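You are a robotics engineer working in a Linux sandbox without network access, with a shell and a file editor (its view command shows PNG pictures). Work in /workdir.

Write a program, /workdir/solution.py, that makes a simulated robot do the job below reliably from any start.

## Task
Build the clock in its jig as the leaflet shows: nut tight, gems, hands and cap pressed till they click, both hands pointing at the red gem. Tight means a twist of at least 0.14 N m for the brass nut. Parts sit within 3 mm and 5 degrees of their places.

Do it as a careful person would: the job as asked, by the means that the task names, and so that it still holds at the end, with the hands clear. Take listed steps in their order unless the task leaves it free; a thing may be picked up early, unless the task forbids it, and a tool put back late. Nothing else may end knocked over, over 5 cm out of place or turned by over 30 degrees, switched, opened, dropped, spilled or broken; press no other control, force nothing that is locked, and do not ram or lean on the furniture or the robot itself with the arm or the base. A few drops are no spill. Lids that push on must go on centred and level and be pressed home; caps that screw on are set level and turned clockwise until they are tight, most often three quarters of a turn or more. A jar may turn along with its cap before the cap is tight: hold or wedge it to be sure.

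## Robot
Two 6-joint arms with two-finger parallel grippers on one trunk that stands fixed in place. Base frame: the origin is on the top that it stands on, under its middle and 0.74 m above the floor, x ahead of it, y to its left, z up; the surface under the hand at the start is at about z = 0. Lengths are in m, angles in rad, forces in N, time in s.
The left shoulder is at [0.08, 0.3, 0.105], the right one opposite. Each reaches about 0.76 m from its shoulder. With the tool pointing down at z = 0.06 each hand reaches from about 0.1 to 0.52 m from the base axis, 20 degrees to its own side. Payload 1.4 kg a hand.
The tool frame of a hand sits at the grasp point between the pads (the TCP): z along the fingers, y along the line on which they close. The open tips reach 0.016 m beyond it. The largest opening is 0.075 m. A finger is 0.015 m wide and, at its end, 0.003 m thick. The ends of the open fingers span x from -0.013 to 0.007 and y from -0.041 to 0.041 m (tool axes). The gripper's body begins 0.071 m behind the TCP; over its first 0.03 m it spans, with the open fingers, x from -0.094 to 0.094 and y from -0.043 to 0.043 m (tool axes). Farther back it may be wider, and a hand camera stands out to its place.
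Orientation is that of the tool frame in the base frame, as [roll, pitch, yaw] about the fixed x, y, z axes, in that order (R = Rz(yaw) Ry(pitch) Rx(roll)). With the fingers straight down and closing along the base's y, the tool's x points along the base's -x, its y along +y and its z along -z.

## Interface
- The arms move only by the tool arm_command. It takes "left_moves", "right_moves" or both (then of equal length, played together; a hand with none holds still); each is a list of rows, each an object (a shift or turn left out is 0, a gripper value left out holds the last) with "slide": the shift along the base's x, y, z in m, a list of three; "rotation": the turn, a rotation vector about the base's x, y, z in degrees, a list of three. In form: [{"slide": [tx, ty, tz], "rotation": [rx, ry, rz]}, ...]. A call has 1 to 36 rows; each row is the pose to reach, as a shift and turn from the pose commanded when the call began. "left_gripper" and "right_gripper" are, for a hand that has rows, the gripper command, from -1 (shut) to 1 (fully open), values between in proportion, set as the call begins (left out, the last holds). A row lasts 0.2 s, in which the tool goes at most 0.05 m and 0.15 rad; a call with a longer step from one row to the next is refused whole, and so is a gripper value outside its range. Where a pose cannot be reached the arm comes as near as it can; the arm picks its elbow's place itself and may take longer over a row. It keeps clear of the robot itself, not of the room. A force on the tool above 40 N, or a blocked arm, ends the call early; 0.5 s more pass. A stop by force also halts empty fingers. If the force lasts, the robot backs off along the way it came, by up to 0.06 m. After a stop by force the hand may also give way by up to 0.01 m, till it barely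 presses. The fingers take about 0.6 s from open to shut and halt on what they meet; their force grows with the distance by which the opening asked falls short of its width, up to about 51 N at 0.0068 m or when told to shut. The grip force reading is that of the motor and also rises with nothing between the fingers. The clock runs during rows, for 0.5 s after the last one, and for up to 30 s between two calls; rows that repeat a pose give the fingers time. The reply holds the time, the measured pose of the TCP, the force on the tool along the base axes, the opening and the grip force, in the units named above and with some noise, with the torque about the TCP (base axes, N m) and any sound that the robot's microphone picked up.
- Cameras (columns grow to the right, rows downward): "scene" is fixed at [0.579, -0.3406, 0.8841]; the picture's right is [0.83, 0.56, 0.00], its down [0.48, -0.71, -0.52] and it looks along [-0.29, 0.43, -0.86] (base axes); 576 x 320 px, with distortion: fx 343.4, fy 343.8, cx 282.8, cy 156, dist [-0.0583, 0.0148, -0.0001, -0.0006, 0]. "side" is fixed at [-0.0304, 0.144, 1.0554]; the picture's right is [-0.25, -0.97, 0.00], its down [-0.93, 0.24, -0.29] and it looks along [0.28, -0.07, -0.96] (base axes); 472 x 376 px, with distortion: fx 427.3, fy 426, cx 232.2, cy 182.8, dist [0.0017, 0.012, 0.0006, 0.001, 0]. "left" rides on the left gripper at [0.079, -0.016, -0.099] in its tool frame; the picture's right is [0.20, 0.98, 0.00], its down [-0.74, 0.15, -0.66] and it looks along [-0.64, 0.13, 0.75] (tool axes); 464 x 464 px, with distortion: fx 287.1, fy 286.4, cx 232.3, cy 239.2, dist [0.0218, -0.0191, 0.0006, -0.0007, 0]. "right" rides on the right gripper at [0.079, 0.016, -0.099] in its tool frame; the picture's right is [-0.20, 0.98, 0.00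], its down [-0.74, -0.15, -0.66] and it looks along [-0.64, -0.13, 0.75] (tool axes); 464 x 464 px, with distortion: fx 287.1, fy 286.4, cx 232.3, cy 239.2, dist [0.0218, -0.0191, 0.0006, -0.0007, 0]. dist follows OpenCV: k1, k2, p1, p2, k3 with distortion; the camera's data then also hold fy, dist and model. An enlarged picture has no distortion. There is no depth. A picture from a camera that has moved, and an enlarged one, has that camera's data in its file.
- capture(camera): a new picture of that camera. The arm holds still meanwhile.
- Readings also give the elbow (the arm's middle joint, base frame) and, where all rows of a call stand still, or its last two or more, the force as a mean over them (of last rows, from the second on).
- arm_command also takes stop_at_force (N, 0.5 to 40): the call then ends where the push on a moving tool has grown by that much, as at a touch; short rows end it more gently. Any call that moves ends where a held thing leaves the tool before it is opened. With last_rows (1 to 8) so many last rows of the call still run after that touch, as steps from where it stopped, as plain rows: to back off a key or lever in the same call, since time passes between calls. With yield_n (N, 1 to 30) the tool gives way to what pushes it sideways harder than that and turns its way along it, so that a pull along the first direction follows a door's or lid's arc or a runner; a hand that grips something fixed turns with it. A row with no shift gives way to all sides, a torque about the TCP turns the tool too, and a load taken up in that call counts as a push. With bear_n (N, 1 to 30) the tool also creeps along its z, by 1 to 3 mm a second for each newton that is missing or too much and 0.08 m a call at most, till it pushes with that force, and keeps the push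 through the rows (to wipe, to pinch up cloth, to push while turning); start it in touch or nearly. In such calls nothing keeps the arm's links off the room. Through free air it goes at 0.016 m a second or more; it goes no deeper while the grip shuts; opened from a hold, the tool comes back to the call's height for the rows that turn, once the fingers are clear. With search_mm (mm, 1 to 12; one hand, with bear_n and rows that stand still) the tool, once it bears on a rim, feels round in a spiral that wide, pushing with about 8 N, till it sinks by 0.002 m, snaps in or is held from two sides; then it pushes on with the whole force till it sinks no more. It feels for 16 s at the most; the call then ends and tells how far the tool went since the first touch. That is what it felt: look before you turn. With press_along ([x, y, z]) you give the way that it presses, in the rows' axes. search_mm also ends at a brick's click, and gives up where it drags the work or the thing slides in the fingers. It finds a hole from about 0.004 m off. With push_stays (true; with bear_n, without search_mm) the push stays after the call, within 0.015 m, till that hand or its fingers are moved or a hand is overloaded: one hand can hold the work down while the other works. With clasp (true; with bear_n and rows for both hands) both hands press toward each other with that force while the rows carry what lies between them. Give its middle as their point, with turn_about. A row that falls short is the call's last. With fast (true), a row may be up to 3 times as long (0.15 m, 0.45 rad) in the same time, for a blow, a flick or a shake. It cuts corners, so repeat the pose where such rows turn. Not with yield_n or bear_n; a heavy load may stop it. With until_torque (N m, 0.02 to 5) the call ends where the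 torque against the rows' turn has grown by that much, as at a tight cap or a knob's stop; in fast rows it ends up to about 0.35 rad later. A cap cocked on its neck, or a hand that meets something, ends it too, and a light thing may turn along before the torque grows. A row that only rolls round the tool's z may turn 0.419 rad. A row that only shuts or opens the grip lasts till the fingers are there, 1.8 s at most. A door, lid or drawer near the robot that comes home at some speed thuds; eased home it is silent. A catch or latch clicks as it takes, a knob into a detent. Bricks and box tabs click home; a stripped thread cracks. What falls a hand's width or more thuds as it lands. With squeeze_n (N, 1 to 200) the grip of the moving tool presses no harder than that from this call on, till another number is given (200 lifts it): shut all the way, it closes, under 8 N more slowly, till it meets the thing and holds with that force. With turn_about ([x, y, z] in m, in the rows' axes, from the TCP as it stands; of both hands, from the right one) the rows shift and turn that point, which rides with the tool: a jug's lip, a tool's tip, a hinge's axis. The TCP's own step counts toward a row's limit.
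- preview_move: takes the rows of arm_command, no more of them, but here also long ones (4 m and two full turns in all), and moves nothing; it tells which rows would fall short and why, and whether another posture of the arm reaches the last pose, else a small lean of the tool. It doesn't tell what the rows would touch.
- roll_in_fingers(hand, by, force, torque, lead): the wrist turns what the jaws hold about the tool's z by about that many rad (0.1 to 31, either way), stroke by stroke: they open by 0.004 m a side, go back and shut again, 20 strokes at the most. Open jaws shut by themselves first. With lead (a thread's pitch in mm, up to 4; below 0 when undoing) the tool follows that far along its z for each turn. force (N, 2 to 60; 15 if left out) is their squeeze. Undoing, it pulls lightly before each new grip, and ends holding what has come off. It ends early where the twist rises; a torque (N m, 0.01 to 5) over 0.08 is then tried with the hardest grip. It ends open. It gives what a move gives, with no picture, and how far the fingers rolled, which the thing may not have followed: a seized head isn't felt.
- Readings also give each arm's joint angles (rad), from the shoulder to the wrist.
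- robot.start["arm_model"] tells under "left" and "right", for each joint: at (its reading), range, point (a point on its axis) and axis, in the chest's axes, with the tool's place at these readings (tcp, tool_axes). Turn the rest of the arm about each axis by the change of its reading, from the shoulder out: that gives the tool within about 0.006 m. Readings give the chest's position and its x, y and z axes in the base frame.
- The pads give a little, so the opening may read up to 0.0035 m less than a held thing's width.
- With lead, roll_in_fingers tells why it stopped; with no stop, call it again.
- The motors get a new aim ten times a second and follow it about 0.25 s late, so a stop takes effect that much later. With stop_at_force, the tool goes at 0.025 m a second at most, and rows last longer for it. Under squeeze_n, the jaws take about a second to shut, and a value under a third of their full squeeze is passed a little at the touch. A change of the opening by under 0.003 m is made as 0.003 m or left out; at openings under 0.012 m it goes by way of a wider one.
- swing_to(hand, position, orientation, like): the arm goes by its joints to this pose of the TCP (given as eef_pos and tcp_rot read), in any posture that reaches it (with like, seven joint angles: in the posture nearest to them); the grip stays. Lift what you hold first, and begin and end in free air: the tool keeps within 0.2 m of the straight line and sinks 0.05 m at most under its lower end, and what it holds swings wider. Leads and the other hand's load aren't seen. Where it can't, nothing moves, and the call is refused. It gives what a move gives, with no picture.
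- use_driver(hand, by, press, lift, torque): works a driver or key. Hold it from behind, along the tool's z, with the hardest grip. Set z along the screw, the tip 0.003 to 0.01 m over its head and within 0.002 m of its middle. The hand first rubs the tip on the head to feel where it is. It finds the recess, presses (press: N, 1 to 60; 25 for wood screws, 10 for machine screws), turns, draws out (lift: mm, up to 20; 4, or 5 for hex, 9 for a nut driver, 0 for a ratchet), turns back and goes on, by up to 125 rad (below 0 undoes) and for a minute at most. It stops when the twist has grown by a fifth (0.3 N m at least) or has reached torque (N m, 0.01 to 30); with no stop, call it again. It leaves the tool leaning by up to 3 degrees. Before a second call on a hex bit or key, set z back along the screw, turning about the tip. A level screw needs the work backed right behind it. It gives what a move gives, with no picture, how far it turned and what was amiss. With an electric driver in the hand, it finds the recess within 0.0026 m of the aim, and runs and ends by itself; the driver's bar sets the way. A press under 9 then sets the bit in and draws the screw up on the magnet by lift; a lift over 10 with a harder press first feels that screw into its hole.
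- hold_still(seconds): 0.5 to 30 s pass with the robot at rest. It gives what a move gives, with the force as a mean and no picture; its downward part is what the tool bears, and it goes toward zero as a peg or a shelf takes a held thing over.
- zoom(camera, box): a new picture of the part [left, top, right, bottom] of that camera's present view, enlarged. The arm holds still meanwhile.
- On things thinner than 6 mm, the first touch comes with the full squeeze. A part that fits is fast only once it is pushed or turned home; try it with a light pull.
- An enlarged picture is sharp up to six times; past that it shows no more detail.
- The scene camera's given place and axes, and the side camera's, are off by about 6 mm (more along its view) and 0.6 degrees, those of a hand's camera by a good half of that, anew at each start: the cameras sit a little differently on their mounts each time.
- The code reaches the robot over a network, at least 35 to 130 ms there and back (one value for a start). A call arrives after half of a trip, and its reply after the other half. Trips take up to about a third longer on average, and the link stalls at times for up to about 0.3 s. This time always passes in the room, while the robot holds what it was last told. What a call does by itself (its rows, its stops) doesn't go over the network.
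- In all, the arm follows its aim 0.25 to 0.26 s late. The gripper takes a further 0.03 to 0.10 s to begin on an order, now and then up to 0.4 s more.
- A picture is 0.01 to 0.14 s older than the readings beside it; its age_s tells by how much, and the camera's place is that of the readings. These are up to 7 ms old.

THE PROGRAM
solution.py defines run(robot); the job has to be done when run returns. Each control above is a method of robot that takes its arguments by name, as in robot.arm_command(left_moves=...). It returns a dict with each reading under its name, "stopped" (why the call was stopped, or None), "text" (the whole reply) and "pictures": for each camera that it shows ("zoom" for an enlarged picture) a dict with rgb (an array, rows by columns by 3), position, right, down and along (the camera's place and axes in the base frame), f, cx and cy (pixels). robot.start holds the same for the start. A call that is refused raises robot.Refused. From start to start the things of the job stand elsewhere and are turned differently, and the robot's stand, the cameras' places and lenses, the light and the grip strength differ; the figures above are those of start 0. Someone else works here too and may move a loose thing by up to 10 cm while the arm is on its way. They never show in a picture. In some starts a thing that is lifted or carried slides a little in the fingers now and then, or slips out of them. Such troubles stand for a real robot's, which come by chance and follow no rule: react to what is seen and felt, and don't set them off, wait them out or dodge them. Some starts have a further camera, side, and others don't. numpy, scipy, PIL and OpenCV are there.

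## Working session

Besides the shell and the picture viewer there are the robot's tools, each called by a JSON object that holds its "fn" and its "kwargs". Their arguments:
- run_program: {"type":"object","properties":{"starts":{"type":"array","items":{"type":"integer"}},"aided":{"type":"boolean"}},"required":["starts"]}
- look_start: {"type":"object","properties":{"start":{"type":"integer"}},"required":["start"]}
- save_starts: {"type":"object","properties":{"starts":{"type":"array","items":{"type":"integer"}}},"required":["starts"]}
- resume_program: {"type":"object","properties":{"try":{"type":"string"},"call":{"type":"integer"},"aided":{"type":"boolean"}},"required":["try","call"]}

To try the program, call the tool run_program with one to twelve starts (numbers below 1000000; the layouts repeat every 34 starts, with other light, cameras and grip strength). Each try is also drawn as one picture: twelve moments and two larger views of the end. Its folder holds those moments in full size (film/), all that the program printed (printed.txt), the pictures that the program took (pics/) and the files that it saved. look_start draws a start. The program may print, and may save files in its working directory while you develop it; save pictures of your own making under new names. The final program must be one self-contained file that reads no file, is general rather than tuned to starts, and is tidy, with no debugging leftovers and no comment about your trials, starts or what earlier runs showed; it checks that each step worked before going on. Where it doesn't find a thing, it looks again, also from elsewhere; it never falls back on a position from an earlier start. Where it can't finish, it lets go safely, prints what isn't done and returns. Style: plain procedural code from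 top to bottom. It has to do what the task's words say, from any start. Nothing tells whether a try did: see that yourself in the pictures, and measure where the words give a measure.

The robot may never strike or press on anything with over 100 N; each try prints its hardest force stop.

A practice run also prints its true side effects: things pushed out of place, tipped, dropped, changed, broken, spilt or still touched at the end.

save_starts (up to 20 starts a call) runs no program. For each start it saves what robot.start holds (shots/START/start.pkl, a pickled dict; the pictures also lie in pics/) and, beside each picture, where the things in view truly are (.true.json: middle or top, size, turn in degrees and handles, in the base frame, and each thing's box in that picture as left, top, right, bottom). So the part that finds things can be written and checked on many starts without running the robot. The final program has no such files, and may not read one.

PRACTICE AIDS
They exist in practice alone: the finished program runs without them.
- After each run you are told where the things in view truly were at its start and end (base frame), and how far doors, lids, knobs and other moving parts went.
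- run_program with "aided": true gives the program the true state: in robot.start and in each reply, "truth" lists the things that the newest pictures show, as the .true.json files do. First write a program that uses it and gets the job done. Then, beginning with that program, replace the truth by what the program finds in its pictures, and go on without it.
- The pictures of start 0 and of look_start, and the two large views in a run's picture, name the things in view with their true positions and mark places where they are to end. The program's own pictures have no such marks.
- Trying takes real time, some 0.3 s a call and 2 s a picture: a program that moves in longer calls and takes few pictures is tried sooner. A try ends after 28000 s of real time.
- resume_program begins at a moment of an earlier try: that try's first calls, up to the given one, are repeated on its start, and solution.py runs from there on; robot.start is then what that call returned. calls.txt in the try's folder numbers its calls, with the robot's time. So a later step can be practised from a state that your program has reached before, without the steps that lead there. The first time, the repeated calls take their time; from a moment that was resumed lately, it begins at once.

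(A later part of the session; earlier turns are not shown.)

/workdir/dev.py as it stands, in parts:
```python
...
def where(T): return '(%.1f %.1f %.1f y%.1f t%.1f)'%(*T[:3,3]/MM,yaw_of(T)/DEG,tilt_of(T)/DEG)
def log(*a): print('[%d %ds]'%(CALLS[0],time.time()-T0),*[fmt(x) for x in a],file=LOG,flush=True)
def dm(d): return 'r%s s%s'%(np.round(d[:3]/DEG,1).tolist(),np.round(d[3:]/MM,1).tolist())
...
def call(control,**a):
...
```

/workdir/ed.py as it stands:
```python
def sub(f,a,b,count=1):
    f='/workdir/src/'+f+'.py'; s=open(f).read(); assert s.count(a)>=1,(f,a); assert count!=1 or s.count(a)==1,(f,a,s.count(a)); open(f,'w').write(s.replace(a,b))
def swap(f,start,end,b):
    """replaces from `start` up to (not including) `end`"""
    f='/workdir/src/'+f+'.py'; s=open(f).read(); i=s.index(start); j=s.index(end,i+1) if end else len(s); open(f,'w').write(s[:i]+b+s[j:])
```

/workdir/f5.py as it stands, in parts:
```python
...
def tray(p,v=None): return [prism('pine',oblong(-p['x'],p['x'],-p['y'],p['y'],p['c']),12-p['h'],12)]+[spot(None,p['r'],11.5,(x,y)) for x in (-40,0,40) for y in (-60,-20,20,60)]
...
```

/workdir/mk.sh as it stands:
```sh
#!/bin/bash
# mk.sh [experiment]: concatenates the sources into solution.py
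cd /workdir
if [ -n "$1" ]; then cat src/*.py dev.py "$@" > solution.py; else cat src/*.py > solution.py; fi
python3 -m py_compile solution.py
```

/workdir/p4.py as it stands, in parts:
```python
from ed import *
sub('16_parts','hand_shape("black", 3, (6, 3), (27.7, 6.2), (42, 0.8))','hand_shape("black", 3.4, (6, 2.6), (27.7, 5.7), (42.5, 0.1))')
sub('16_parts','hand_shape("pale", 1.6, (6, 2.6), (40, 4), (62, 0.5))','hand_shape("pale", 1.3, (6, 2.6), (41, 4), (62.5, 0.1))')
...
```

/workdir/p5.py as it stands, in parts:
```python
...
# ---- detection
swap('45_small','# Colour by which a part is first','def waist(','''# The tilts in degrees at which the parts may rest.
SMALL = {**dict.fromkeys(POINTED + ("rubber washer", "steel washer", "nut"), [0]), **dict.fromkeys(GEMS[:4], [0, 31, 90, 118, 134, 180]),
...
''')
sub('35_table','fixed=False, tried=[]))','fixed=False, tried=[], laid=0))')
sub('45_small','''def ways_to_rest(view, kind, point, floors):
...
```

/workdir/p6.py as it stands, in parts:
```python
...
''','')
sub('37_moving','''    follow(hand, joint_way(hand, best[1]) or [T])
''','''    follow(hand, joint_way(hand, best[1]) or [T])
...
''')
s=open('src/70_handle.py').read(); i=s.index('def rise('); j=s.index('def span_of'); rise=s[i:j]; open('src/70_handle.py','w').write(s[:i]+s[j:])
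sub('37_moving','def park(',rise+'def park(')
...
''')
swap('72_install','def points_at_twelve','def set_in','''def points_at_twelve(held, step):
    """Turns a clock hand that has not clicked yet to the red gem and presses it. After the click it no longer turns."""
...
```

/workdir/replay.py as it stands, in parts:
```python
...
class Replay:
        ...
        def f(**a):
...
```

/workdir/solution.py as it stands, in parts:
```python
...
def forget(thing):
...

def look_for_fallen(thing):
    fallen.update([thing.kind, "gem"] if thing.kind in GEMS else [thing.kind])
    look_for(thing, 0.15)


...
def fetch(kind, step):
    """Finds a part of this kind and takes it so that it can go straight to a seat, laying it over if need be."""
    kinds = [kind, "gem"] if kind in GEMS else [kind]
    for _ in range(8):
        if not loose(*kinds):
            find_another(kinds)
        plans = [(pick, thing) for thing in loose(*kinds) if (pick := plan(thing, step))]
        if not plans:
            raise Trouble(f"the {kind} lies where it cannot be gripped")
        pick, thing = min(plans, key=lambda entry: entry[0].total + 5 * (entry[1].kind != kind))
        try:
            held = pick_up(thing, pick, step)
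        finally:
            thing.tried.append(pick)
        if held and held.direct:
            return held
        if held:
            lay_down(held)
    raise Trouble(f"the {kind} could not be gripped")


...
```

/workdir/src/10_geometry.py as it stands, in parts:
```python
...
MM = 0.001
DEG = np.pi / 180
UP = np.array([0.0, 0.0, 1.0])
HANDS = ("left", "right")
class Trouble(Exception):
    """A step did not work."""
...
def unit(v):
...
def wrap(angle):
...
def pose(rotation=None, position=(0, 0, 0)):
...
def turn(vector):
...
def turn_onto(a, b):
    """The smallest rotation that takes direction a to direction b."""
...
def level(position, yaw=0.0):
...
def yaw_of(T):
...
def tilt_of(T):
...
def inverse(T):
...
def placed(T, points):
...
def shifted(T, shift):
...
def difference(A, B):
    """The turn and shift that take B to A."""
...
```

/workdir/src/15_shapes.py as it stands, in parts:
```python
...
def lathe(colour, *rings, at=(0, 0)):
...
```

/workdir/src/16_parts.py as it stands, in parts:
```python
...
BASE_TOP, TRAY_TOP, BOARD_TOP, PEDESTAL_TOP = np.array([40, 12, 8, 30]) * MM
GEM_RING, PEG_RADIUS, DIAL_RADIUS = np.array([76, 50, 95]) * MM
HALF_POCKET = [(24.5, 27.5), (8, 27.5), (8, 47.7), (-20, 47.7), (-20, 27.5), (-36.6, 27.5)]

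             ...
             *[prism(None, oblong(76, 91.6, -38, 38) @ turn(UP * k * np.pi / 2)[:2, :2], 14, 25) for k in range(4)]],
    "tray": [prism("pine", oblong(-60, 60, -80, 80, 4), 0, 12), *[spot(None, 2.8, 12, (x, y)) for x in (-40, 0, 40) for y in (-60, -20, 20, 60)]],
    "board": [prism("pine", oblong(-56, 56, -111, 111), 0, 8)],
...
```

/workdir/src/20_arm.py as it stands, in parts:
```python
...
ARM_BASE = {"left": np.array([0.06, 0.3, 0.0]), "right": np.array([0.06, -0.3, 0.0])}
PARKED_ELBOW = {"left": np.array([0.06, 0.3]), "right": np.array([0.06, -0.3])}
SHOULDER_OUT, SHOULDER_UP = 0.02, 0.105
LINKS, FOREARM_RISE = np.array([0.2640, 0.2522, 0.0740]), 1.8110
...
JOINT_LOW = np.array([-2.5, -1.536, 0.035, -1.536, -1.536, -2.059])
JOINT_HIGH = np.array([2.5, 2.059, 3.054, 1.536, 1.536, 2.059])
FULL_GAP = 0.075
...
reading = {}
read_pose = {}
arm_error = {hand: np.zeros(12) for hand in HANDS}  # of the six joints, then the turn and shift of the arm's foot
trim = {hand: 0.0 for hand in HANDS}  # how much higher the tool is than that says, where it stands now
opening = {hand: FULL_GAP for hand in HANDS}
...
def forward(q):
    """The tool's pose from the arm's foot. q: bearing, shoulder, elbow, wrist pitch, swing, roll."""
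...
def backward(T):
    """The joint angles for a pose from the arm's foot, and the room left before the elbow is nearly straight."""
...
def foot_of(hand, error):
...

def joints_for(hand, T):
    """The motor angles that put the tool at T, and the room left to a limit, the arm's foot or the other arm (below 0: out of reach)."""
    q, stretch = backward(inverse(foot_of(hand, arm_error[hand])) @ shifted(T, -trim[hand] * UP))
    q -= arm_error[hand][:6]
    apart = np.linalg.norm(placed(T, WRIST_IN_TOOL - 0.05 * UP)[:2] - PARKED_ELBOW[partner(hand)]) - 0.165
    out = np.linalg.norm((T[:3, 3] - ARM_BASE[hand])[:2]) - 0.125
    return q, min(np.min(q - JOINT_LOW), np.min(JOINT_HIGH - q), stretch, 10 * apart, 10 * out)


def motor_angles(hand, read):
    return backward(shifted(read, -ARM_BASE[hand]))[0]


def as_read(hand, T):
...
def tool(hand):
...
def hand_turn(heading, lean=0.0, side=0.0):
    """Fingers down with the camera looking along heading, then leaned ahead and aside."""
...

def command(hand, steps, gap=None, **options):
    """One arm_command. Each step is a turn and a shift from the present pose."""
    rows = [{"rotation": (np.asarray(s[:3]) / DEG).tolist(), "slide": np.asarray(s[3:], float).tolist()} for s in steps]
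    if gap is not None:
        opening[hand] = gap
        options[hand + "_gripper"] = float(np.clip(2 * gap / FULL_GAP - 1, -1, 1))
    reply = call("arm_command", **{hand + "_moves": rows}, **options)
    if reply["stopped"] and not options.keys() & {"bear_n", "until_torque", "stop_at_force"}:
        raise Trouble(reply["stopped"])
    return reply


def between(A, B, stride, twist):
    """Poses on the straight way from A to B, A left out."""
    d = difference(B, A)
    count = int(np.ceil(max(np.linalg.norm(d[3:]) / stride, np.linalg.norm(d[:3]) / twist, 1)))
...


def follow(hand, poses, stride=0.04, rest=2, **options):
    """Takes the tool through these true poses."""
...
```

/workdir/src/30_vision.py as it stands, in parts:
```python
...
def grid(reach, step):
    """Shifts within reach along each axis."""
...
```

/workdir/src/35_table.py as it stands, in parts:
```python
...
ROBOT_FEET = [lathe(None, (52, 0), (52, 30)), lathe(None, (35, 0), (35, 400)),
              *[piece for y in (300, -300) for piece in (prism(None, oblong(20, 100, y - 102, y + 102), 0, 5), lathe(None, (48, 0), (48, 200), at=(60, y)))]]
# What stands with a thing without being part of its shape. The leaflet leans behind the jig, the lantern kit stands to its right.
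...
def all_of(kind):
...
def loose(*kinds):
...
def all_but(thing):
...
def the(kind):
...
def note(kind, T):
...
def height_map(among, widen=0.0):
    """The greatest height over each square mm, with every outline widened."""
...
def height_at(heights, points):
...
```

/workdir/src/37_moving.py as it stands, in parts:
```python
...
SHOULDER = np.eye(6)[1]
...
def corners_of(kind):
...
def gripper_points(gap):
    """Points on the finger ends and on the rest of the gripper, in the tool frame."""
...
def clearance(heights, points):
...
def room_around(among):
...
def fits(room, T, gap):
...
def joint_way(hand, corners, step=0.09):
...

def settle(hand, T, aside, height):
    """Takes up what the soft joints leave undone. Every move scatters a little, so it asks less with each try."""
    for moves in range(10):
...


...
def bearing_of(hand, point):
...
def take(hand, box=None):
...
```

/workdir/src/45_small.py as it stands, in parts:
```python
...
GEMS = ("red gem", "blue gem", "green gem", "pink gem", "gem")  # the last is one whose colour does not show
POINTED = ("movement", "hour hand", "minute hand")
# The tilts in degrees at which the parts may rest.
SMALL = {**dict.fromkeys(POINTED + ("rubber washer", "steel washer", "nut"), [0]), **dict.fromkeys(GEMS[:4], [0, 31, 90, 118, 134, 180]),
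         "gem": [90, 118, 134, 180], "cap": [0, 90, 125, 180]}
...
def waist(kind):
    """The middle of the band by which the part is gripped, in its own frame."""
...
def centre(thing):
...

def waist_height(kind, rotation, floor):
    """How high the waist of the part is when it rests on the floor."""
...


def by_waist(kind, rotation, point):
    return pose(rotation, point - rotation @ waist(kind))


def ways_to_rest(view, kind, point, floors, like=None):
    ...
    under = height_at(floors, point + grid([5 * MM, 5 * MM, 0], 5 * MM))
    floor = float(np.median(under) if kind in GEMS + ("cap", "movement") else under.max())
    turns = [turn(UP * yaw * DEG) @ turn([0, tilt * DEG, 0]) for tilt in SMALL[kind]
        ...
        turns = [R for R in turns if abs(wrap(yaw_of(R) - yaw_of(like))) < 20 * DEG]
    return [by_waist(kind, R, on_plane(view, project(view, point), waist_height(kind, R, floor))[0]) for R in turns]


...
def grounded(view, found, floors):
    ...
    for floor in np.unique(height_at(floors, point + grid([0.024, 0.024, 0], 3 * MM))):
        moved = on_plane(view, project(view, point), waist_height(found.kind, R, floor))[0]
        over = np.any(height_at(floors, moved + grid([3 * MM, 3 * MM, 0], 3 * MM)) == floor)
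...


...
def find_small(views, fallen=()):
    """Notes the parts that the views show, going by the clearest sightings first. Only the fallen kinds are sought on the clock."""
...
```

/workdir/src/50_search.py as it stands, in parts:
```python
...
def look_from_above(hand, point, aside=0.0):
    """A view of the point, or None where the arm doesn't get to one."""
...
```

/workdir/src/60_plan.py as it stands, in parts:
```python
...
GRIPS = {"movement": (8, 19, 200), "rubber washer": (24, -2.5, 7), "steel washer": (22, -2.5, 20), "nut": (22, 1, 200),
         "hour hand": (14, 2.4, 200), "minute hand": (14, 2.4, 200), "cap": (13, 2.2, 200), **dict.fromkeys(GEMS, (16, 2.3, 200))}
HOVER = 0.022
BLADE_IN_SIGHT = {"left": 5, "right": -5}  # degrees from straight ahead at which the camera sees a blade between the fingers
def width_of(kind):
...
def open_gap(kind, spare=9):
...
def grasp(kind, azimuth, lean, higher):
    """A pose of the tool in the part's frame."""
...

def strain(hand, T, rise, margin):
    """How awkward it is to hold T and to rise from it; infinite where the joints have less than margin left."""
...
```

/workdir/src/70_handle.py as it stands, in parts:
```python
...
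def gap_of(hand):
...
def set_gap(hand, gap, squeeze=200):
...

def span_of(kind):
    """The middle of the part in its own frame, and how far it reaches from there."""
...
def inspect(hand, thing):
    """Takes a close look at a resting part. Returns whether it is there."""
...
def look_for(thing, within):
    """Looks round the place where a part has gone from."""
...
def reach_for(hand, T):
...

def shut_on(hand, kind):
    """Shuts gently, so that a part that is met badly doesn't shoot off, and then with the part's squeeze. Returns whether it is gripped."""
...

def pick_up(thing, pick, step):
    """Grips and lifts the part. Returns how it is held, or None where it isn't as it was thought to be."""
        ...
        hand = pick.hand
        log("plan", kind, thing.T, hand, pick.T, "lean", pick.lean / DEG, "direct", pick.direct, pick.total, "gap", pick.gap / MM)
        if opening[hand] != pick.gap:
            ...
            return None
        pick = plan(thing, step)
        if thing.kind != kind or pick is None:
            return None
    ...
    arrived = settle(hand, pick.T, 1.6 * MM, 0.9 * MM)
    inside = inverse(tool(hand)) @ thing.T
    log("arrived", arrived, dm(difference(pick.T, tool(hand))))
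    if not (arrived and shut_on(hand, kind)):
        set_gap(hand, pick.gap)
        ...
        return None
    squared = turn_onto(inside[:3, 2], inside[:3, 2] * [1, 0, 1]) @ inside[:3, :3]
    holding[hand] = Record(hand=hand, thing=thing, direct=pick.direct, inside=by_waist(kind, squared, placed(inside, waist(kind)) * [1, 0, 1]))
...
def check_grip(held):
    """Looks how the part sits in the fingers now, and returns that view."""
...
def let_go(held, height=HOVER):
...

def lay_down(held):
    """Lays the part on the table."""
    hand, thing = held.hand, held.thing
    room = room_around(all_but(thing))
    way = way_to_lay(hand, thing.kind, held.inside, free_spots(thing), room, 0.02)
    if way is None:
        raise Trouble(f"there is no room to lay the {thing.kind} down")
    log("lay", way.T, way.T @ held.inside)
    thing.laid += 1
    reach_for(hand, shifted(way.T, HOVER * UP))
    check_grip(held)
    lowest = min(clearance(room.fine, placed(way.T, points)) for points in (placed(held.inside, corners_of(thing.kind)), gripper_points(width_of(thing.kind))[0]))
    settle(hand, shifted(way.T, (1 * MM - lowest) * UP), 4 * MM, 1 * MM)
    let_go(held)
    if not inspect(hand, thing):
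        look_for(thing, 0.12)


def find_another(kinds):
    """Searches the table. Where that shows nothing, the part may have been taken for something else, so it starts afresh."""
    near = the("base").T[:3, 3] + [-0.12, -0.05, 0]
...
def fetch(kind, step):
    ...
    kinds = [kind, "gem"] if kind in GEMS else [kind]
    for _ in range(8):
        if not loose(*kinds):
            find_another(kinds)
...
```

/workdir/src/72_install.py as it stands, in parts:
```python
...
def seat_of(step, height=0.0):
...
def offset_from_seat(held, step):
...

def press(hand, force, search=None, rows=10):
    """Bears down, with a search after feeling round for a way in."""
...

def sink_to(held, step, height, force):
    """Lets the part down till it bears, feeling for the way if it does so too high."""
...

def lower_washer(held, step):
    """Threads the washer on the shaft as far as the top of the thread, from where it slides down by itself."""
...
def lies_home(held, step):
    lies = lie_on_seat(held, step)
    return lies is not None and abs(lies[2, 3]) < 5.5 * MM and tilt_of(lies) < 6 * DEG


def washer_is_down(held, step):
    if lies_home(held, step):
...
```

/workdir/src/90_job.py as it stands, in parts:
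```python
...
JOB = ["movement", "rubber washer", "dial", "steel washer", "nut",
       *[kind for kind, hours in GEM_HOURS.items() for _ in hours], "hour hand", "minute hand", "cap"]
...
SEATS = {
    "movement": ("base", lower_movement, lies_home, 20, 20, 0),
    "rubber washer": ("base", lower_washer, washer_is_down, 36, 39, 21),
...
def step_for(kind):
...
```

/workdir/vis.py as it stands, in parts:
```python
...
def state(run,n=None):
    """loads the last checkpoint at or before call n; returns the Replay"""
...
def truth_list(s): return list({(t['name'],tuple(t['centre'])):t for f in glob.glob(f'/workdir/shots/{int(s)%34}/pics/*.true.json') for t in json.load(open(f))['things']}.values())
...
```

```bash
cd /workdir && rm -rf src_031 && cp -r src src_031 && python3 - <<'E'
from ed import *
# arm limits
sub('20_arm','''PARKED_ELBOW = {"left": np.array([0.06, 0.3]), "right": np.array([0.06, -0.3])}\n''','')
swap('20_arm','def joints_for','def motor_angles','''def joints_for(hand, T):
    """The motor angles that put the tool at T, and the room left to their limits (below 0: out of reach)."""
    q, stretch = backward(inverse(foot_of(hand, arm_error[hand])) @ shifted(T, -trim[hand] * UP))
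    q -= arm_error[hand][:6]
    return q, min(np.min(q - JOINT_LOW), np.min(JOINT_HIGH - q), stretch)


''')
swap('20_arm','def command','def between','''def as_rows(steps):
    return [{"rotation": (np.asarray(s[:3]) / DEG).tolist(), "slide": np.asarray(s[3:], float).tolist()} for s in steps]


def command(hand, steps, gap=None, **options):
    """One arm_command. Each step is a turn and a shift from the present pose."""
    if gap is not None:
        opening[hand] = gap
        options[hand + "_gripper"] = float(np.clip(2 * gap / FULL_GAP - 1, -1, 1))
    reply = call("arm_command", **{hand + "_moves": as_rows(steps)}, **options)
    if reply["stopped"] and not options.keys() & {"bear_n", "until_torque", "stop_at_force"}:
        raise Trouble(reply["stopped"])
    return reply


''')
sub('35_table','lathe(None, (48, 0), (48, 200), at=(60, y))','lathe(None, (48, 0), (48, 400), at=(60, y))')
sub('37_moving','def settle(','''def from_foot(T):
    """The way to the fingers from the middle of the zone that the robot keeps free round its nearer foot."""
    return placed(T, [0, 0, -0.02]) - [0, np.sign(T[1, 3]) * 0.3, 0]


def is_allowed(hand, T):
    """Asks whether the robot would let the hand come to T, where that is near its body."""
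    if T[0, 3] > 0.22:
        return True
    first, last = joints_for(hand, tool(hand))[0], joints_for(hand, shifted(T, -3 * MM * unit(from_foot(T))))[0]
    way = joint_way(hand, [first, first - 0.3 * SHOULDER, last - 0.3 * SHOULDER, last], 0.3)
    rows = as_rows([difference(as_read(hand, step), read_pose[hand]) for step in way])
    return "body" not in call("preview_move", **{hand + "_moves": rows})["text"]


def settle(''')
# gems in holes
sub('16_parts','''HALF_POCKET =''','''TRAY_HOLES = [(x, y, 12) for x in (-40, 0, 40) for y in (-60, -20, 20, 60)]
HALF_POCKET =''')
sub('16_parts','''*[spot(None, 2.8, 12, (x, y)) for x in (-40, 0, 40) for y in (-60, -20, 20, 60)]]''','''*[spot(None, 2.8, z, (x, y)) for x, y, z in TRAY_HOLES]]''')
swap('45_small','def waist_height','def by_waist','''def waist_height(kind, rotation, floor, point):
    """How high the waist of the part is when it rests on the floor near the point."""
    in_hole = kind in GEMS and rotation[2, 2] > 0.97 and floor > BOARD_TOP + MM and any(
        np.linalg.norm((placed(tray.T, np.array(TRAY_HOLES) * MM) - point)[:, :2], axis=1).min() < 0.015 for tray in all_of("tray"))
    return floor + rotation[2] @ waist(kind) - (0 if in_hole else np.min(corners_of(kind) @ rotation[2]))


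''')
sub('45_small','waist_height(kind, R, floor))','waist_height(kind, R, floor, point))')
sub('45_small','waist_height(found.kind, R, floor))','waist_height(found.kind, R, floor, point))')
sub('45_small','POINTED = (','TUMBLING = GEMS + ("cap",)\nPOINTED = (')
sub('45_small','if kind in GEMS + ("cap", "movement") else','if kind in TUMBLING + ("movement",) else')
# planner
swap('60_plan','def strain',None,'''def strain(hand, T, rise, margin, care=7):
    """How awkward it is to hold T and to rise from it; infinite where the joints have less than margin left.

    care: how much it counts that the arm gets unsteady when it is stretched.
    """
    (q, low), (_, high) = joints_for(hand, T), joints_for(hand, shifted(T, rise * UP))
    room = min(low, high)
    stretched, cramped = np.linalg.norm((T[:3, 3] - ARM_BASE[hand])[:2]) - 0.44, 0.2 - np.linalg.norm(from_foot(T))
    return np.inf if room < margin else 2 * max(0.3 - room, 0) + 0.06 * abs(q[5]) + 0.15 * abs(q[4]) + care * max(stretched, 0) + 12 * max(cramped, 0)


def ways_to_pick(thing, room, rough):
    """Yields the grasps that can be reached, the easiest first. Rough ones take a tilted part as if it stood upright."""
    kind, T = thing.kind, thing.T
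    if kind not in POINTED:
        T = pose(turn(UP * np.arctan2(T[1, 2], T[0, 2])) @ turn([0, tilt_of(T), 0]), T[:3, 3])
    frame = by_waist(kind, np.eye(3), centre(thing) - 3 * MM * UP) if rough else T
    ways = []
    for azimuth in (-15, -5, 5, 15, 165, 180, 195) if "hand" in kind else range(0, 360, 15):
        for lean in range(-180, 180, 5):
            R = frame[:3, :3] @ hand_turn(azimuth * DEG, lean * DEG)
            if R[2, 2] < -np.cos(41 * DEG) and abs(R[2, 1]) < 0.2:
                G = frame @ grasp(kind, azimuth * DEG, lean * DEG, 0)
                for hand in HANDS:
                    cost = strain(hand, G, HOVER, 0.06) + abs(lean) * DEG + 0.3 * np.arccos(-R[2, 2]) + 3 * abs(R[2, 1])
                    if "hand" in kind:
                        cost += abs(lean) * DEG + 1.5 * abs(np.sin((azimuth + BLADE_IN_SIGHT[hand]) * DEG))
                    if np.linalg.norm((tool(hand) - G)[:3, 3]) < 0.05:
                        cost += 0.4 * np.linalg.norm(difference(tool(hand), G)[:3]) - 0.4
                    cost += 0.5 * sum(pick.hand == hand and np.linalg.norm(difference(pick.T, G) * [1, 1, 1, 20, 20, 20]) < 0.5 for pick in thing.tried)
                    ways += [(cost + 0.4 * higher + 0.04 * (15 - spare), hand, azimuth, lean, higher, spare)
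                             for higher in (0, 1, 2, 3)[:3 + ("washer" in kind)] for spare in (15, 9, 6) if cost < np.inf]
    for cost, hand, azimuth, lean, higher, spare in sorted(ways):
        G, gap = frame @ grasp(kind, azimuth * DEG, lean * DEG, higher * MM), open_gap(kind, spare + 2 * rough)
        if fits(room, G, gap):
            yield Record(cost=cost, hand=hand, T=G, gap=gap, inside=inverse(G) @ T, lean=lean * DEG, rough=rough, higher=higher,
                         key=(hand, lean, azimuth * (rough or kind in POINTED)))


def way_to_set(hand, kind, inside, step, room, margin):
    """The easiest pose of the tool that puts the held part in one of the step's free seats, or None."""
    ways = []
    for seat in step.seats:
        for spin in [0] if kind in POINTED else range(0, 360, 10):
            spun = seat @ level((0, 0, 0), spin * DEG)
            T = step.host.T @ spun @ inverse(inside)
            ways.append(Record(cost=strain(hand, T, step.entry + 0.012, margin, 10 if kind in GEMS else 20), seat=seat, spun=spun, T=T))
    for way in sorted(ways, key=lambda way: way.cost):
        if way.cost < np.inf and fits(room, shifted(way.T, (step.drop + 4 * MM) * UP), open_gap(kind)):
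            return way
    return None


def free_spots(thing):
    """Free places that both arms reach, each with a cost. Gems and the cap go between the holes of the tray if they can."""
    def ranked(spots, margin):
        spots = spots[height_at(height_map(all_but(thing), margin), spots) < spots[:, 2] + MM]
        left, right = (np.linalg.norm(spots - ARM_BASE[hand], axis=1) for hand in HANDS)
        crowded = height_at(height_map(all_but(thing), 0.024), spots) > spots[:, 2] + MM
        chosen = []
        for spot in spots[np.argsort(np.maximum(left, right - 0.04) + np.maximum(0.18 - spots[:, 0], 0) + 0.04 * crowded)]:
            if len(chosen) < 6 and all(np.linalg.norm(spot - rest) > 0.035 for rest in chosen):
                chosen.append(spot)
        return [(0.05 * ((rank - thing.laid) % len(chosen)), spot) for rank, spot in enumerate(chosen)]

    on_table = ranked([0.29, 0.0, 0] + grid([0.15, 0.3, 0], 0.01), 0.04)
    if thing.kind not in TUMBLING or not all_of("tray"):
        return on_table
    on_tray = ranked(placed(the("tray").T, [(x * MM, y * MM, TRAY_TOP) for x in (-20, 20) for y in (-40, 0, 40)]), 0.012)
    return on_tray + [(cost + 6, spot) for cost, spot in on_table[:2]]


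def way_to_lay(hand, kind, inside, spots, room, margin):
    """A pose of the tool that lays the held part down in a way in which it rests, as upright as can be and handy for the left arm."""
    ways = []
    for lean in np.arange(-45, 46, 1.5) * DEG:
        leaned = hand_turn(0, lean) @ inside[:3, :3]
        tilt = tilt_of(leaned)
        unrest = np.abs(tilt - np.array(SMALL["red gem" if kind in GEMS else kind]) * DEG).min()
        for cost, spot in spots if unrest < (4 if kind in GEMS else 30) * DEG else ():
            for heading in bearing_of(hand, spot) + np.arange(-105, 106, 15) * DEG:
                R = turn(UP * heading) @ leaned
                ahead = yaw_of(R) if kind in POINTED else np.arctan2(-R[1, 2], -R[0, 2])
                unhandy = abs(wrap(ahead - bearing_of("left", spot))) * (0.6 if kind in POINTED else 0.3 * np.sin(tilt))
                ways.append((cost + 2 * tilt + 4 * unrest + 0.3 * abs(lean) + unhandy, spot, R))
    best = None
    for cost, spot, R in sorted(ways, key=lambda way: way[0]):
        if best and cost > best.cost:
            break
        T = by_waist(kind, R, spot * [1, 1, 0] + UP * waist_height(kind, R, spot[2], spot)) @ inverse(inside)
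        cost += strain(hand, T, HOVER, margin)
        if cost < (best.cost if best else np.inf) and height_at(room.fine, placed(T @ inside, corners_of(kind))).max() < spot[2] + MM:
            if fits(room, shifted(T, (3 if "washer" in kind else 1) * MM * UP), open_gap(kind)):
                best = Record(cost=cost, T=T)
    return best


def plan(thing, step, rough=False):
    """A grasp that takes the part straight to a seat, else one that lays it down handier, else None."""
    room = room_around(all_but(thing))
    picks, best, endings, asked = [], None, {}, {}

    def allowed(pick):
        way = (pick.hand, *pick.T[:3, :3].round(2).flat)
        if way not in asked:
            asked[way] = is_allowed(pick.hand, pick.T)
        return asked[way]

    for pick in ways_to_pick(thing, room, rough):
        if best and pick.cost > best.total:
            break
        picks.append(pick)
        if abs(pick.lean) < 33 * DEG and thing.kind != "gem" and not rough:
            if pick.key not in endings:
                endings[pick.key] = way_to_set(pick.hand, thing.kind, pick.inside, step, room, 0.08)
            pick.total, pick.direct = pick.cost + (endings[pick.key].cost if endings[pick.key] else np.inf), True
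            if pick.total < (best.total if best else np.inf) and allowed(pick):
                best = pick
    if best and best.total < 1.6:
        return best
    spots, tried = free_spots(thing), set()
    for pick in picks:
        if pick.key not in tried and len(tried) < 8 and allowed(pick):
            tried.add(pick.key)
            laying = way_to_lay(pick.hand, thing.kind, pick.inside, spots, room, 0.06)
            total = 1.0 + rough + 0.5 * (pick.cost + laying.cost) if laying else np.inf
            if total < (best.total if best else np.inf):
                best = Record(**{**vars(pick), "total": total, "direct": False})
    return plan(thing, step, True) if best is None and thing.kind in TUMBLING and not rough else best
''')
# handling
swap('70_handle','def shut_on','def pick_up','''def shut_on(hand, kind, doubt):
    """Shuts gently, so that a part that is met badly doesn't shoot off, and then with the part's squeeze. Returns whether it is gripped."""
    hardest = GRIPS[kind][2]
    for squeeze in sorted({7, hardest}):
        set_gap(hand, 0.0, squeeze)
        log("gap", kind, squeeze, gap_of(hand) / MM)
        if not (-3.8 if squeeze == hardest else -2.4) * MM - doubt / 3 < gap_of(hand) - width_of(kind) < 1.5 * MM + doubt:
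            return False
    return True


''')
sub('70_handle','''        pick = plan(thing, step)
        if thing.kind != kind''','''        if kind in TUMBLING and centre(thing)[2] < TRAY_TOP:
            find_small([take(hand)])
            log("things", len(things))
        pick = plan(thing, step)
        if thing.kind != kind''')
sub('70_handle','''"direct", pick.direct, pick.total''','''"direct", pick.direct, "rough", pick.rough, pick.total''')
sub('70_handle','''    inside = inverse(tool(hand)) @ thing.T
''','''    if arrived and pick.higher == 3:
        press(hand, 2)
    inside = inverse(tool(hand)) @ thing.T
''')
sub('70_handle','shut_on(hand, kind)):','shut_on(hand, kind, 2.5 * MM * pick.rough)):')
sub('70_handle','''    squared = turn_onto(inside[:3, 2], inside[:3, 2] * [1, 0, 1]) @ inside[:3, :3]''','''    squared = turn_onto(inside[:3, 2], inside[:3, 2] * [1, pick.rough, 1]) @ inside[:3, :3]''')
swap('70_handle','def lay_down','def find_another','''def lay_down(held):
    """Sets the part down on a free spot, gently."""
    hand, thing = held.hand, held.thing
    room = room_around(all_but(thing))
    way = way_to_lay(hand, thing.kind, held.inside, free_spots(thing), room, 0.02)
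    if way is None:
        raise Trouble(f"there is no room to lay the {thing.kind} down")
    log("lay", way.T, way.T @ held.inside)
    thing.laid += 1
    reach_for(hand, shifted(way.T, HOVER * UP))
    check_grip(held)
    settle(hand, shifted(way.T, 6 * MM * UP), 2.5 * MM, 2 * MM)
    press(hand, 2)
    log("laid", dm(difference(tool(hand), way.T)), tool(hand) @ held.inside, reading[hand + "_contact_force"])
    let_go(held)
    if not inspect(hand, thing):
        look_for(thing, 0.12)


''')
s=open('src/72_install.py').read(); i=s.index('def press(hand'); j=s.index('def sink_to'); fn=s[i:j]
sub('72_install',fn,''); sub('70_handle','def span_of',fn+'def span_of')
swap('72_install','def lower_washer','def rub','''def thread_on(held, step, height):
    """Lowers a ring over the shaft to this height, and looks that it hasn't caught on the way."""
    follow(held.hand, [seat_of(step, height) @ inverse(held.inside)], 0.004)
    check_grip(held)
    log("ring at", offset_from_seat(held, step) / MM, tilt_of(held.thing.T) / DEG)
    if np.hypot(*offset_from_seat(held, step)[:2]) > 4.5 * MM or tilt_of(held.thing.T) > 15 * DEG:
        raise Trouble(f"the {held.thing.kind} does not go over the shaft")


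def lower_washer(held, step):
    """From the top of the thread the washer slides down by itself."""
    thread_on(held, step, step.drop)


def lower_nut(held, step):
    thread_on(held, step, 0.014)
    sink_to(held, step, step.drop, 3)


''')
sub('72_install','''tilt_of(lies) < 6 * DEG


''','''tilt_of(lies) < 9 * DEG


def movement_is_in(held, step):
    """Looks from where the hand is, and in doubt from higher up on either side."""
    return lies_home(held, step) or any(look_from_above(held.hand, seat_of(step)[:3, 3], aside * DEG) and lies_home(held, step) for aside in (40, -40))


''')
sub('90_job','lower_movement, lies_home','lower_movement, movement_is_in')
sub('70_handle','for _ in range(8):\n        if not loose','for _ in range(10):\n        if not loose')
E
cat > cov.py <<'E'
# offline planner coverage: cov.py [layouts]  (true places, ideal arm)
from vis import *
import itertools
NAMES={'clock movement':'movement','brass nut':'nut','centre cap':'cap'}
def is_allowed(hand,T): return np.linalg.norm(from_foot(T))>.16
def chain(thing):
    out=[]
    for i in range(6):
        p=plan(thing,step_for(thing.kind if thing.kind!='gem' else 'red gem'))
        if p is None: return out+['NONE'],9
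        if p.direct: return out+['%s%.1f'%(p.hand[0],p.total)],p.total
        w=way_to_lay(p.hand,thing.kind,p.inside,free_spots(thing),room_around(all_but(thing)),.02); T=w.T@p.inside; thing.laid+=1
        if thing.kind=='gem': thing.kind='red gem'
        rest=min(SMALL[thing.kind],key=lambda a:abs(a*DEG-tilt_of(T)))
        out.append('%s%s%.1f>%d%s'%(p.hand[0],'R'*p.rough,p.cost,round(tilt_of(T)/DEG),'T' if placed(T,waist(thing.kind))[2]<.0125 and thing.kind in TUMBLING else ''))
        if rest==0: T=by_waist(thing.kind,turn_onto(T[:3,2],UP)@T[:3,:3],placed(T,waist(thing.kind)))
        thing.T=T
    return out+['LOOP'],9
runs={int(d.split('start')[1])%34:d[5:] for d in sorted(glob.glob('runs/03[1-9]_*')) if glob.glob(d+'/state_*.pkl')}
for s in map(int,sys.argv[1:]) if sys.argv[1:] else sorted(runs):
    t0=time.time(); first=min(int(f.split('_')[-1][:-4]) for f in glob.glob(f'runs/{runs[s]}/state_*.pkl')); R=state(runs[s],first)
    for h in HANDS: read_pose[h]=shifted(forward(np.array([(90 if h=='left' else -90)*DEG,.15,1.45,1.35,0,0])),ARM_BASE[h]); trim[h]=0
    for t in things: t.laid=0
    for t in truth_list(s):
        k=NAMES.get(t['name'],t['name'])
        if k in SMALL and (not all_of(k) or k in GEMS and min(np.linalg.norm(centre(x)[:2]-t['centre'][:2]) for x in things if x.kind in GEMS)>.03):
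            Rm=turn(UP*t['yaw']*DEG)@turn([0,t.get('tilt',0)*DEG,0]); p=np.array(t['centre']); fl=max(t['foot_top_z'][0],0)
            note(k,by_waist(k,Rm,np.r_[p[:2],waist_height(k,Rm,fl,p)]))
    res=[]
    for item in JOB:
        if item=='dial': the('dial').T=the('base').T@level(BASE_TOP*UP); continue
        c=loose(item) or (item in GEMS and loose('gem'))
        if not c: res.append(item[:5]+':missing'); continue
        t=c[0]; w=where(t.T); steps,total=chain(t)
        if len(steps)>1 or total>1.5: res.append('%s@%s:%s'%(item[:5],','.join(str(int(v)) for v in map(float,[x.strip('()yt') for x in w.split()[:2]+w.split()[-1:]])),' '.join(steps)))
        t.T=step_for(item).host.T@step_for(item).seats[0]; t.kind=item; t.fixed=True
    print(s,'%ds'%(time.time()-t0),' | '.join(res),flush=True)
E
python3 lint.py <(cat src/*.py dev.py) 2>&1 | tail -5; (python3 cov.py 0 1 2 3 4 6 7 8 9 10 12 14 > v/c1.txt 2>&1 &) ; python3 cov.py 15 16 17 19 20 25 27 28 29 30 31 32 > v/c2.txt 2>&1; sleep 20; cat v/c1.txt v/c2.txt
```

```text
undefined BLOB in resume
unused globals ['_', 'go_on', 'run', 'traceback']
Traceback (most recent call last):
  File "<string>", line 271, in call
AttributeError: 'NoneType' object has no attribute 'preview_move'

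During handling of the above exception, another exception occurred:

Traceback (most recent call last):
  File "/workdir/cov.py", line 34, in <module>
    t=c[0]; w=where(t.T); steps,total=chain(t)
                                      ~~~~~^^^
  File "/workdir/cov.py", line 9, in chain
    p=plan(thing,step_for(thing.kind if thing.kind!='gem' else 'red gem'))
  File "<string>", line 1344, in plan
  File "<string>", line 1333, in allowed
  File "<string>", line 764, in is_allowed
  File "<string>", line 272, in call
AttributeError: 'NoneType' object has no attribute 'Refused'
Traceback (most recent call last):
  File "<string>", line 271, in call
AttributeError: 'NoneType' object has no attribute 'preview_move'

During handling of the above exception, another exception occurred:

Traceback (most recent call last):
  File "/workdir/cov.py", line 34, in <module>
    t=c[0]; w=where(t.T); steps,total=chain(t)
                                      ~~~~~^^^
  File "/workdir/cov.py", line 9, in chain
    p=plan(thing,step_for(thing.kind if thing.kind!='gem' else 'red gem'))
  File "<string>", line 1350, in plan
  File "<string>", line 1333, in allowed
  File "<string>", line 764, in is_allowed
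  File "<string>", line 272, in call
AttributeError: 'NoneType' object has no attribute 'Refused'
```

```bash
cd /workdir && sed -i "s/^def is_allowed(hand,T): .*/import vis; vis.is_allowed=lambda hand,T: np.linalg.norm(from_foot(T))>.16/" cov.py && (python3 cov.py 0 1 2 3 4 6 7 8 9 10 12 14 > v/c1.txt 2>&1 &) ; python3 cov.py 15 16 17 19 20 25 27 28 29 30 31 32 > v/c2.txt 2>&1; sleep 20; cat v/c1.txt v/c2.txt
```

```text
<string>:1252: RuntimeWarning: invalid value encountered in arccos
0 10s pink @310,-273,30:r1.2>31 l0.4 | hour @468,-28,0:r0.9>0 l0.3 | minut@470,-125,0:r0.5>0 l0.0 | cap@395,-205,0:r0.0>0 l0.1
1 10s nut@428,-123,0:l1.5 | blue @112,-38,31:r1.2>31 l0.2 | hour @484,-18,0:r1.5>1 l0.2 | minut@487,-116,0:r0.8>0 l0.2 | cap@381,-212,0:r0.0>0 l0.1
2 8s green@393,-191,31:r0.3>0 l0.0 | pink @372,-14,30:r1.5 | hour @482,52,0:r2.3>0 l0.1 | minut@482,-33,0:r1.1>0 l0.1 | cap@461,-162,0:r0.1>1 l0.1
3 11s pink @364,-58,89:r1.6>90 l1.1>30 l0.3 | hour @495,37,0:l2.0 | minut@490,-61,0:r0.9>0 l0.1 | cap@406,-171,125:rR1.4>124 l1.8>89 l1.5>13 l0.1
4 9s red g@386,-73,179:r2.7>117 l1.8>89 l1.3>31 l0.7 | hour @490,63,0:l1.5 | minut@488,-36,0:r1.1>1 l0.2 | cap@413,-177,0:r0.8>0 l0.1
6 5s green@274,-31,30:l0.9>0 l0.0
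7 9s blue @366,-165,0:r0.6>0 l0.2 | hour @482,52,0:r2.3>0 l0.0 | minut@484,-28,0:NONE | cap@420,-151,0:r0.4>0 l0.0
8 5s 
9 16s steel@413,-164,0:r0.0>0 l1.4 | nut@417,-215,0:r0.0>0 l0.2 | hour @467,-104,0:r0.6>0 l0.4 | minut@477,-202,0:r0.2>0 l0.4 | cap@394,-299,124:rR1.3>125 r1.9>90 l1.4>23 l0.2
10 11s blue @380,7,179:l2.8>117 l1.8>89 l1.1>30 l0.3>0 l0.0>0 l0.0>0 LOOP
12 10s nut@426,-124,0:l1.5 | pink @347,-253,0:r0.0>0 l0.1 | hour @479,-18,0:r1.2>1 l0.1 | minut@489,-117,0:r0.6>0 l0.1 | cap@461,-184,0:r0.1>0 l0.1
14 18s nut@396,-155,0:l1.6 | blue @361,-72,118:rR0.5>92 r1.5>30 l0.2>0 r0.0>0 r0.0>0 r0.1>0 LOOP | pink @206,-84,89:r1.3>31 l0.2 | pink @199,-189,133:r2.8>89 r1.3>31 l0.2 | hour @452,-49,0:r0.7>0 l0.2 | minut@456,-148,0:r0.2>0 l0.0 | cap@363,-191,0:r0.0>0 l0.1
15 13s blue @165,240,31:l2.3>31 l0.3 | green@334,181,180:lR1.2>134 r1.9>89 l1.1>30 l0.3>0 l0.0>0 l0.0>0 LOOP | pink @204,-63,31:r0.8>1 l0.0 | pink @143,289,0:NONE | minut@494,40,0:l1.7
<string>:1252: RuntimeWarning: invalid value encountered in arccos
16 18s blue @230,70,118:rR0.3>90 l1.5>30 l0.5 | pink @232,-202,30:r1.3>0 l0.0 | pink @233,55,134:r2.1>90 l1.1>31 l0.5>0 r0.0>0 r0.0>0 r0.0>0 LOOP | hour @477,10,0:l1.8 | minut@481,-87,0:r0.9>0 l0.2 | cap@376,-219,0:r0.0>0 l0.1
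17 6s blue @199,239,117:l2.0>89 l1.3>31 l0.3 | green:missing | pink @121,181,31:l1.3>31 l0.3
19 5s 
20 10s nut@432,-133,0:r0.1>0 l0.1 | hour @493,-31,0:r1.2>1 l0.2 | minut@493,-130,0:r0.5>0 l0.3 | cap@420,-259,0:r0.0>0 l0.1
25 12s red g@174,-14,89:r1.4>31 l0.2 | green@376,-81,118:r2.7>89 l1.1>30 l0.4 | green@258,-140,89:r1.6>31 l0.2 | pink @231,-135,89:rR0.0>90 l1.1>31 l0.3 | minut@465,-50,0:r1.0>1 l0.0 | cap@380,-182,0:r0.7>0 l0.0
27 12s steel@437,-133,0:r0.1>0 l1.3 | nut@457,-178,0:r0.1>0 l0.1 | green@354,-231,31:l1.5 | pink @221,14,89:r1.4>31 l0.2 | hour @469,-58,0:r0.9>0 l0.2 | minut@510,-149,0:r0.8>0 l0.1 | cap@361,-188,0:r0.0>0 l0.1
28 20s green@194,-68,179:r2.7>117 l1.6>89 l1.3>31 l0.6>0 r0.1>0 r0.0>0 LOOP | pink @324,54,179:r2.7>117 l1.6>89 l1.1>31 l0.4>0 r0.0>0 r0.0>0 LOOP | hour @475,16,0:l1.6 | minut@475,-82,0:r0.9>0 l0.1 | cap@400,-215,0:r0.8>0 l0.0
29 7s blue @65,165,31:l1.6 | minut@472,-76,0:r0.6>0 l0.0 | cap@426,-138,0:r0.1>0 l0.0
30 7s minut@485,-35,0:r1.1>1 l0.1 | cap@397,-149,0:r0.0>0 l0.1
31 11s green@251,-204,31:r1.6>3 l0.1 | pink @307,65,89:rR2.0>31 l0.3 | pink @90,25,30:l1.6>31 l0.6 | hour @482,-18,0:r1.4>1 l0.2 | minut@476,-116,0:r0.6>0 l0.2 | cap@435,-156,0:r0.0>0 l0.1
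32 4s 
```

```bash
cd /workdir && python3 - <<'E'
from ed import *
sub('60_plan','0.3 * np.arccos(-R[2, 2])','0.3 * tilt_of(-R)')
sub('60_plan','total = 1.0 + rough + 0.5','total = 1.0 + rough + 2 * ("washer" in thing.kind) + 0.5')
E
cat > p1.py <<'E'
# p1.py run kind [n]: why is there no plan
from vis import *
import collections
def why(thing):
    room=room_around(all_but(thing)); kind,T=thing.kind,thing.T
    if kind not in POINTED: T = pose(turn(UP * np.arctan2(T[1, 2], T[0, 2])) @ turn([0, tilt_of(T), 0]), T[:3, 3])
    C=collections.Counter()
    for az in (-15,-5,5,15,165,180,195) if 'hand' in kind else range(0,360,15):
        for lean in range(-180,180,5):
            R=T[:3,:3]@hand_turn(az*DEG,lean*DEG)
            if R[2,2]<-np.cos(41*DEG) and abs(R[2,1])<0.2:
                G=T@grasp(kind,az*DEG,lean*DEG,1*MM); ends,rest=gripper_points(open_gap(kind,6))
                for h in HANDS:
                    if strain(h,G,HOVER,.06)<np.inf: C[h,bool(clearance(room.fine,placed(G,ends))>.3*MM),bool(clearance(room.wide,placed(G,rest))>4*MM)]+=1
    print(kind,where(thing.T),'axis az',round(np.arctan2(T[1,2],T[0,2])/DEG),'(hand,ends,rest)',dict(C))
if __name__=='__main__':
    run,kind=sys.argv[1],sys.argv[2]; R=state(run,int(sys.argv[3]) if len(sys.argv)>3 else None)
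    for t in things: t.laid=getattr(t,'laid',0)
    print([(t.kind,where(t.T)) for t in things if t.kind in ('base','board') or 'hand' in t.kind])
    for t in loose(kind): why(t)
E
python3 p1.py 032_start7 'minute hand'; python3 p1.py 032_start30 'minute hand'; python3 -c "
from vis import *
for s in (7,30,2): print([(t['name'],t['centre'],t['yaw']) for t in truth_list(s) if 'hand' in t['name']])"; grep -E "plan (hour|minute|cap|nut|steel)" runs/031_start20/log.txt | cut -c1-170
```

```text
[('base', '(327.1 237.4 0.0 y0.7 t0.0)'), ('board', '(448.1 -11.9 0.0 y0.7 t0.0)'), ('minute hand', '(484.7 -28.2 8.0 y-88.8 t0.3)')]
minute hand (484.7 -28.2 8.0 y-88.8 t0.3) axis az 91 (hand,ends,rest) {('left', False, False): 9, ('right', False, False): 15, ('right', False, True): 21, ('left', False, True): 8}
[('base', '(339.7 228.5 0.0 y-0.3 t0.0)'), ('board', '(459.8 -26.3 0.0 y1.6 t0.0)'), ('hour hand', '(483.4 63.0 18.0 y-88.4 t0.1)'), ('minute hand', '(485.8 -35.0 18.0 y-88.5 t0.1)')]
minute hand (485.8 -35.0 18.0 y-88.5 t0.1) axis az 160 (hand,ends,rest) {('left', True, False): 6, ('right', False, False): 3, ('right', True, False): 7, ('right', True, True): 18, ('left', True, True): 6}
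[('hour hand', [0.482, 0.052, 0.022], 180.0), ('minute hand', [0.482, -0.058, 0.022], -180.0)]
[('hour hand', [0.484, 0.05, 0.022], -178.0), ('minute hand', [0.488, -0.06, 0.022], -178.0)]
[('hour hand', [0.482, 0.052, 0.022], 180.0), ('minute hand', [0.482, -0.058, 0.022], -180.0)]
[129 424s] plan steel washer (433.7 -83.6 18.0 y1.2 t0.1) right (431.2 -84.9 32.8 y-154.2 t155.0) lean 25.0 direct True 1.14 gap 37.0
[150 458s] plan nut (432.7 -133.1 18.0 y-0.5 t0.1) right (429.8 -134.2 36.3 y-159.3 t155.0) lean 25.0 direct True 1.2 gap 37.0
[585 1836s] plan hour hand (493.4 -31.2 18.0 y-91.8 t0.0) right (493.4 -32.1 36.9 y93.2 t175.0) lean -5.0 direct False 1.83 gap 29.0
[604 1865s] plan hour hand (178.7 30.3 0.3 y-46.2 t2.3) left (179.5 29.6 18.6 y128.8 t177.7) lean 0.0 direct True 0.24 gap 29.0
[630 1917s] plan minute hand (493.9 -130.3 18.0 y-89.7 t0.1) right (493.9 -130.5 36.4 y95.3 t179.9) lean 0.0 direct False 1.49 gap 29.0
[648 1946s] plan minute hand (178.2 71.3 0.2 y-43.1 t1.4) left (178.7 70.9 18.6 y131.9 t178.6) lean 0.0 direct True 0.2 gap 29.0
[674 2032s] plan cap (420.1 -259.7 0.0 y3.5 t0.1) right (416.4 -260.1 19.5 y-174.3 t154.9) lean 25.0 direct True 1.07 gap 28.0
```

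```bash
cd /workdir && python3 - <<'E'
from ed import *
sub('70_handle','''        if not plans:
            raise''','''        if not plans:
            look_afresh(loose(*kinds)[0])
            raise''')
sub('70_handle','def look_for_fallen','''def look_afresh(thing):
    """Forgets a part and its loose neighbours, and notes them anew from nearby."""
    for rest in loose(*SMALL):
        if np.linalg.norm(centre(rest) - centre(thing)) < 0.05:
            forget(rest)
    look_for(thing, 0.08)


def look_for_fallen''')
E
cat > guard.py <<'E'
plain_lay=lay_down; LAST=[None]; call2=call
def call(control,**a):
    r=call2(control,**a); LAST[0]=r; return r
def lay_down(held):
    thing=held.thing; real=globals()['look_for']
    def stop(*a): log('ANOMALY lost after lay',thing.kind); raise SystemError('lost after lay')
    globals()['look_for']=stop
    try: plain_lay(held)
    finally: globals()['look_for']=real
    t=min(LAST[0].get('truth',[]),key=lambda t:np.linalg.norm((np.array(t['centre'])-centre(thing))[:2]),default=None)
    if t and np.linalg.norm((np.array(t['centre'])-centre(thing))[:2])>.035: t=None
    log('RESULT',thing.kind,thing.T,t and (t['name'],t['tilt'],t['foot_top_z']))
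    if t and thing.kind in TUMBLING and centre(thing)[2]>.014 and t['name'].split()[-1]==thing.kind.split()[-1] and .001<t['foot_top_z'][0]<.0105 and t['foot_top_z'][0]!=.008: log('ANOMALY sunk'); raise SystemError('sunk')
E
./mk.sh none.py guard.py && python3 lint.py solution.py; cat none.py
```

```text
undefined BLOB in resume
unused globals ['_', 'go_on', 'run', 'traceback']
```

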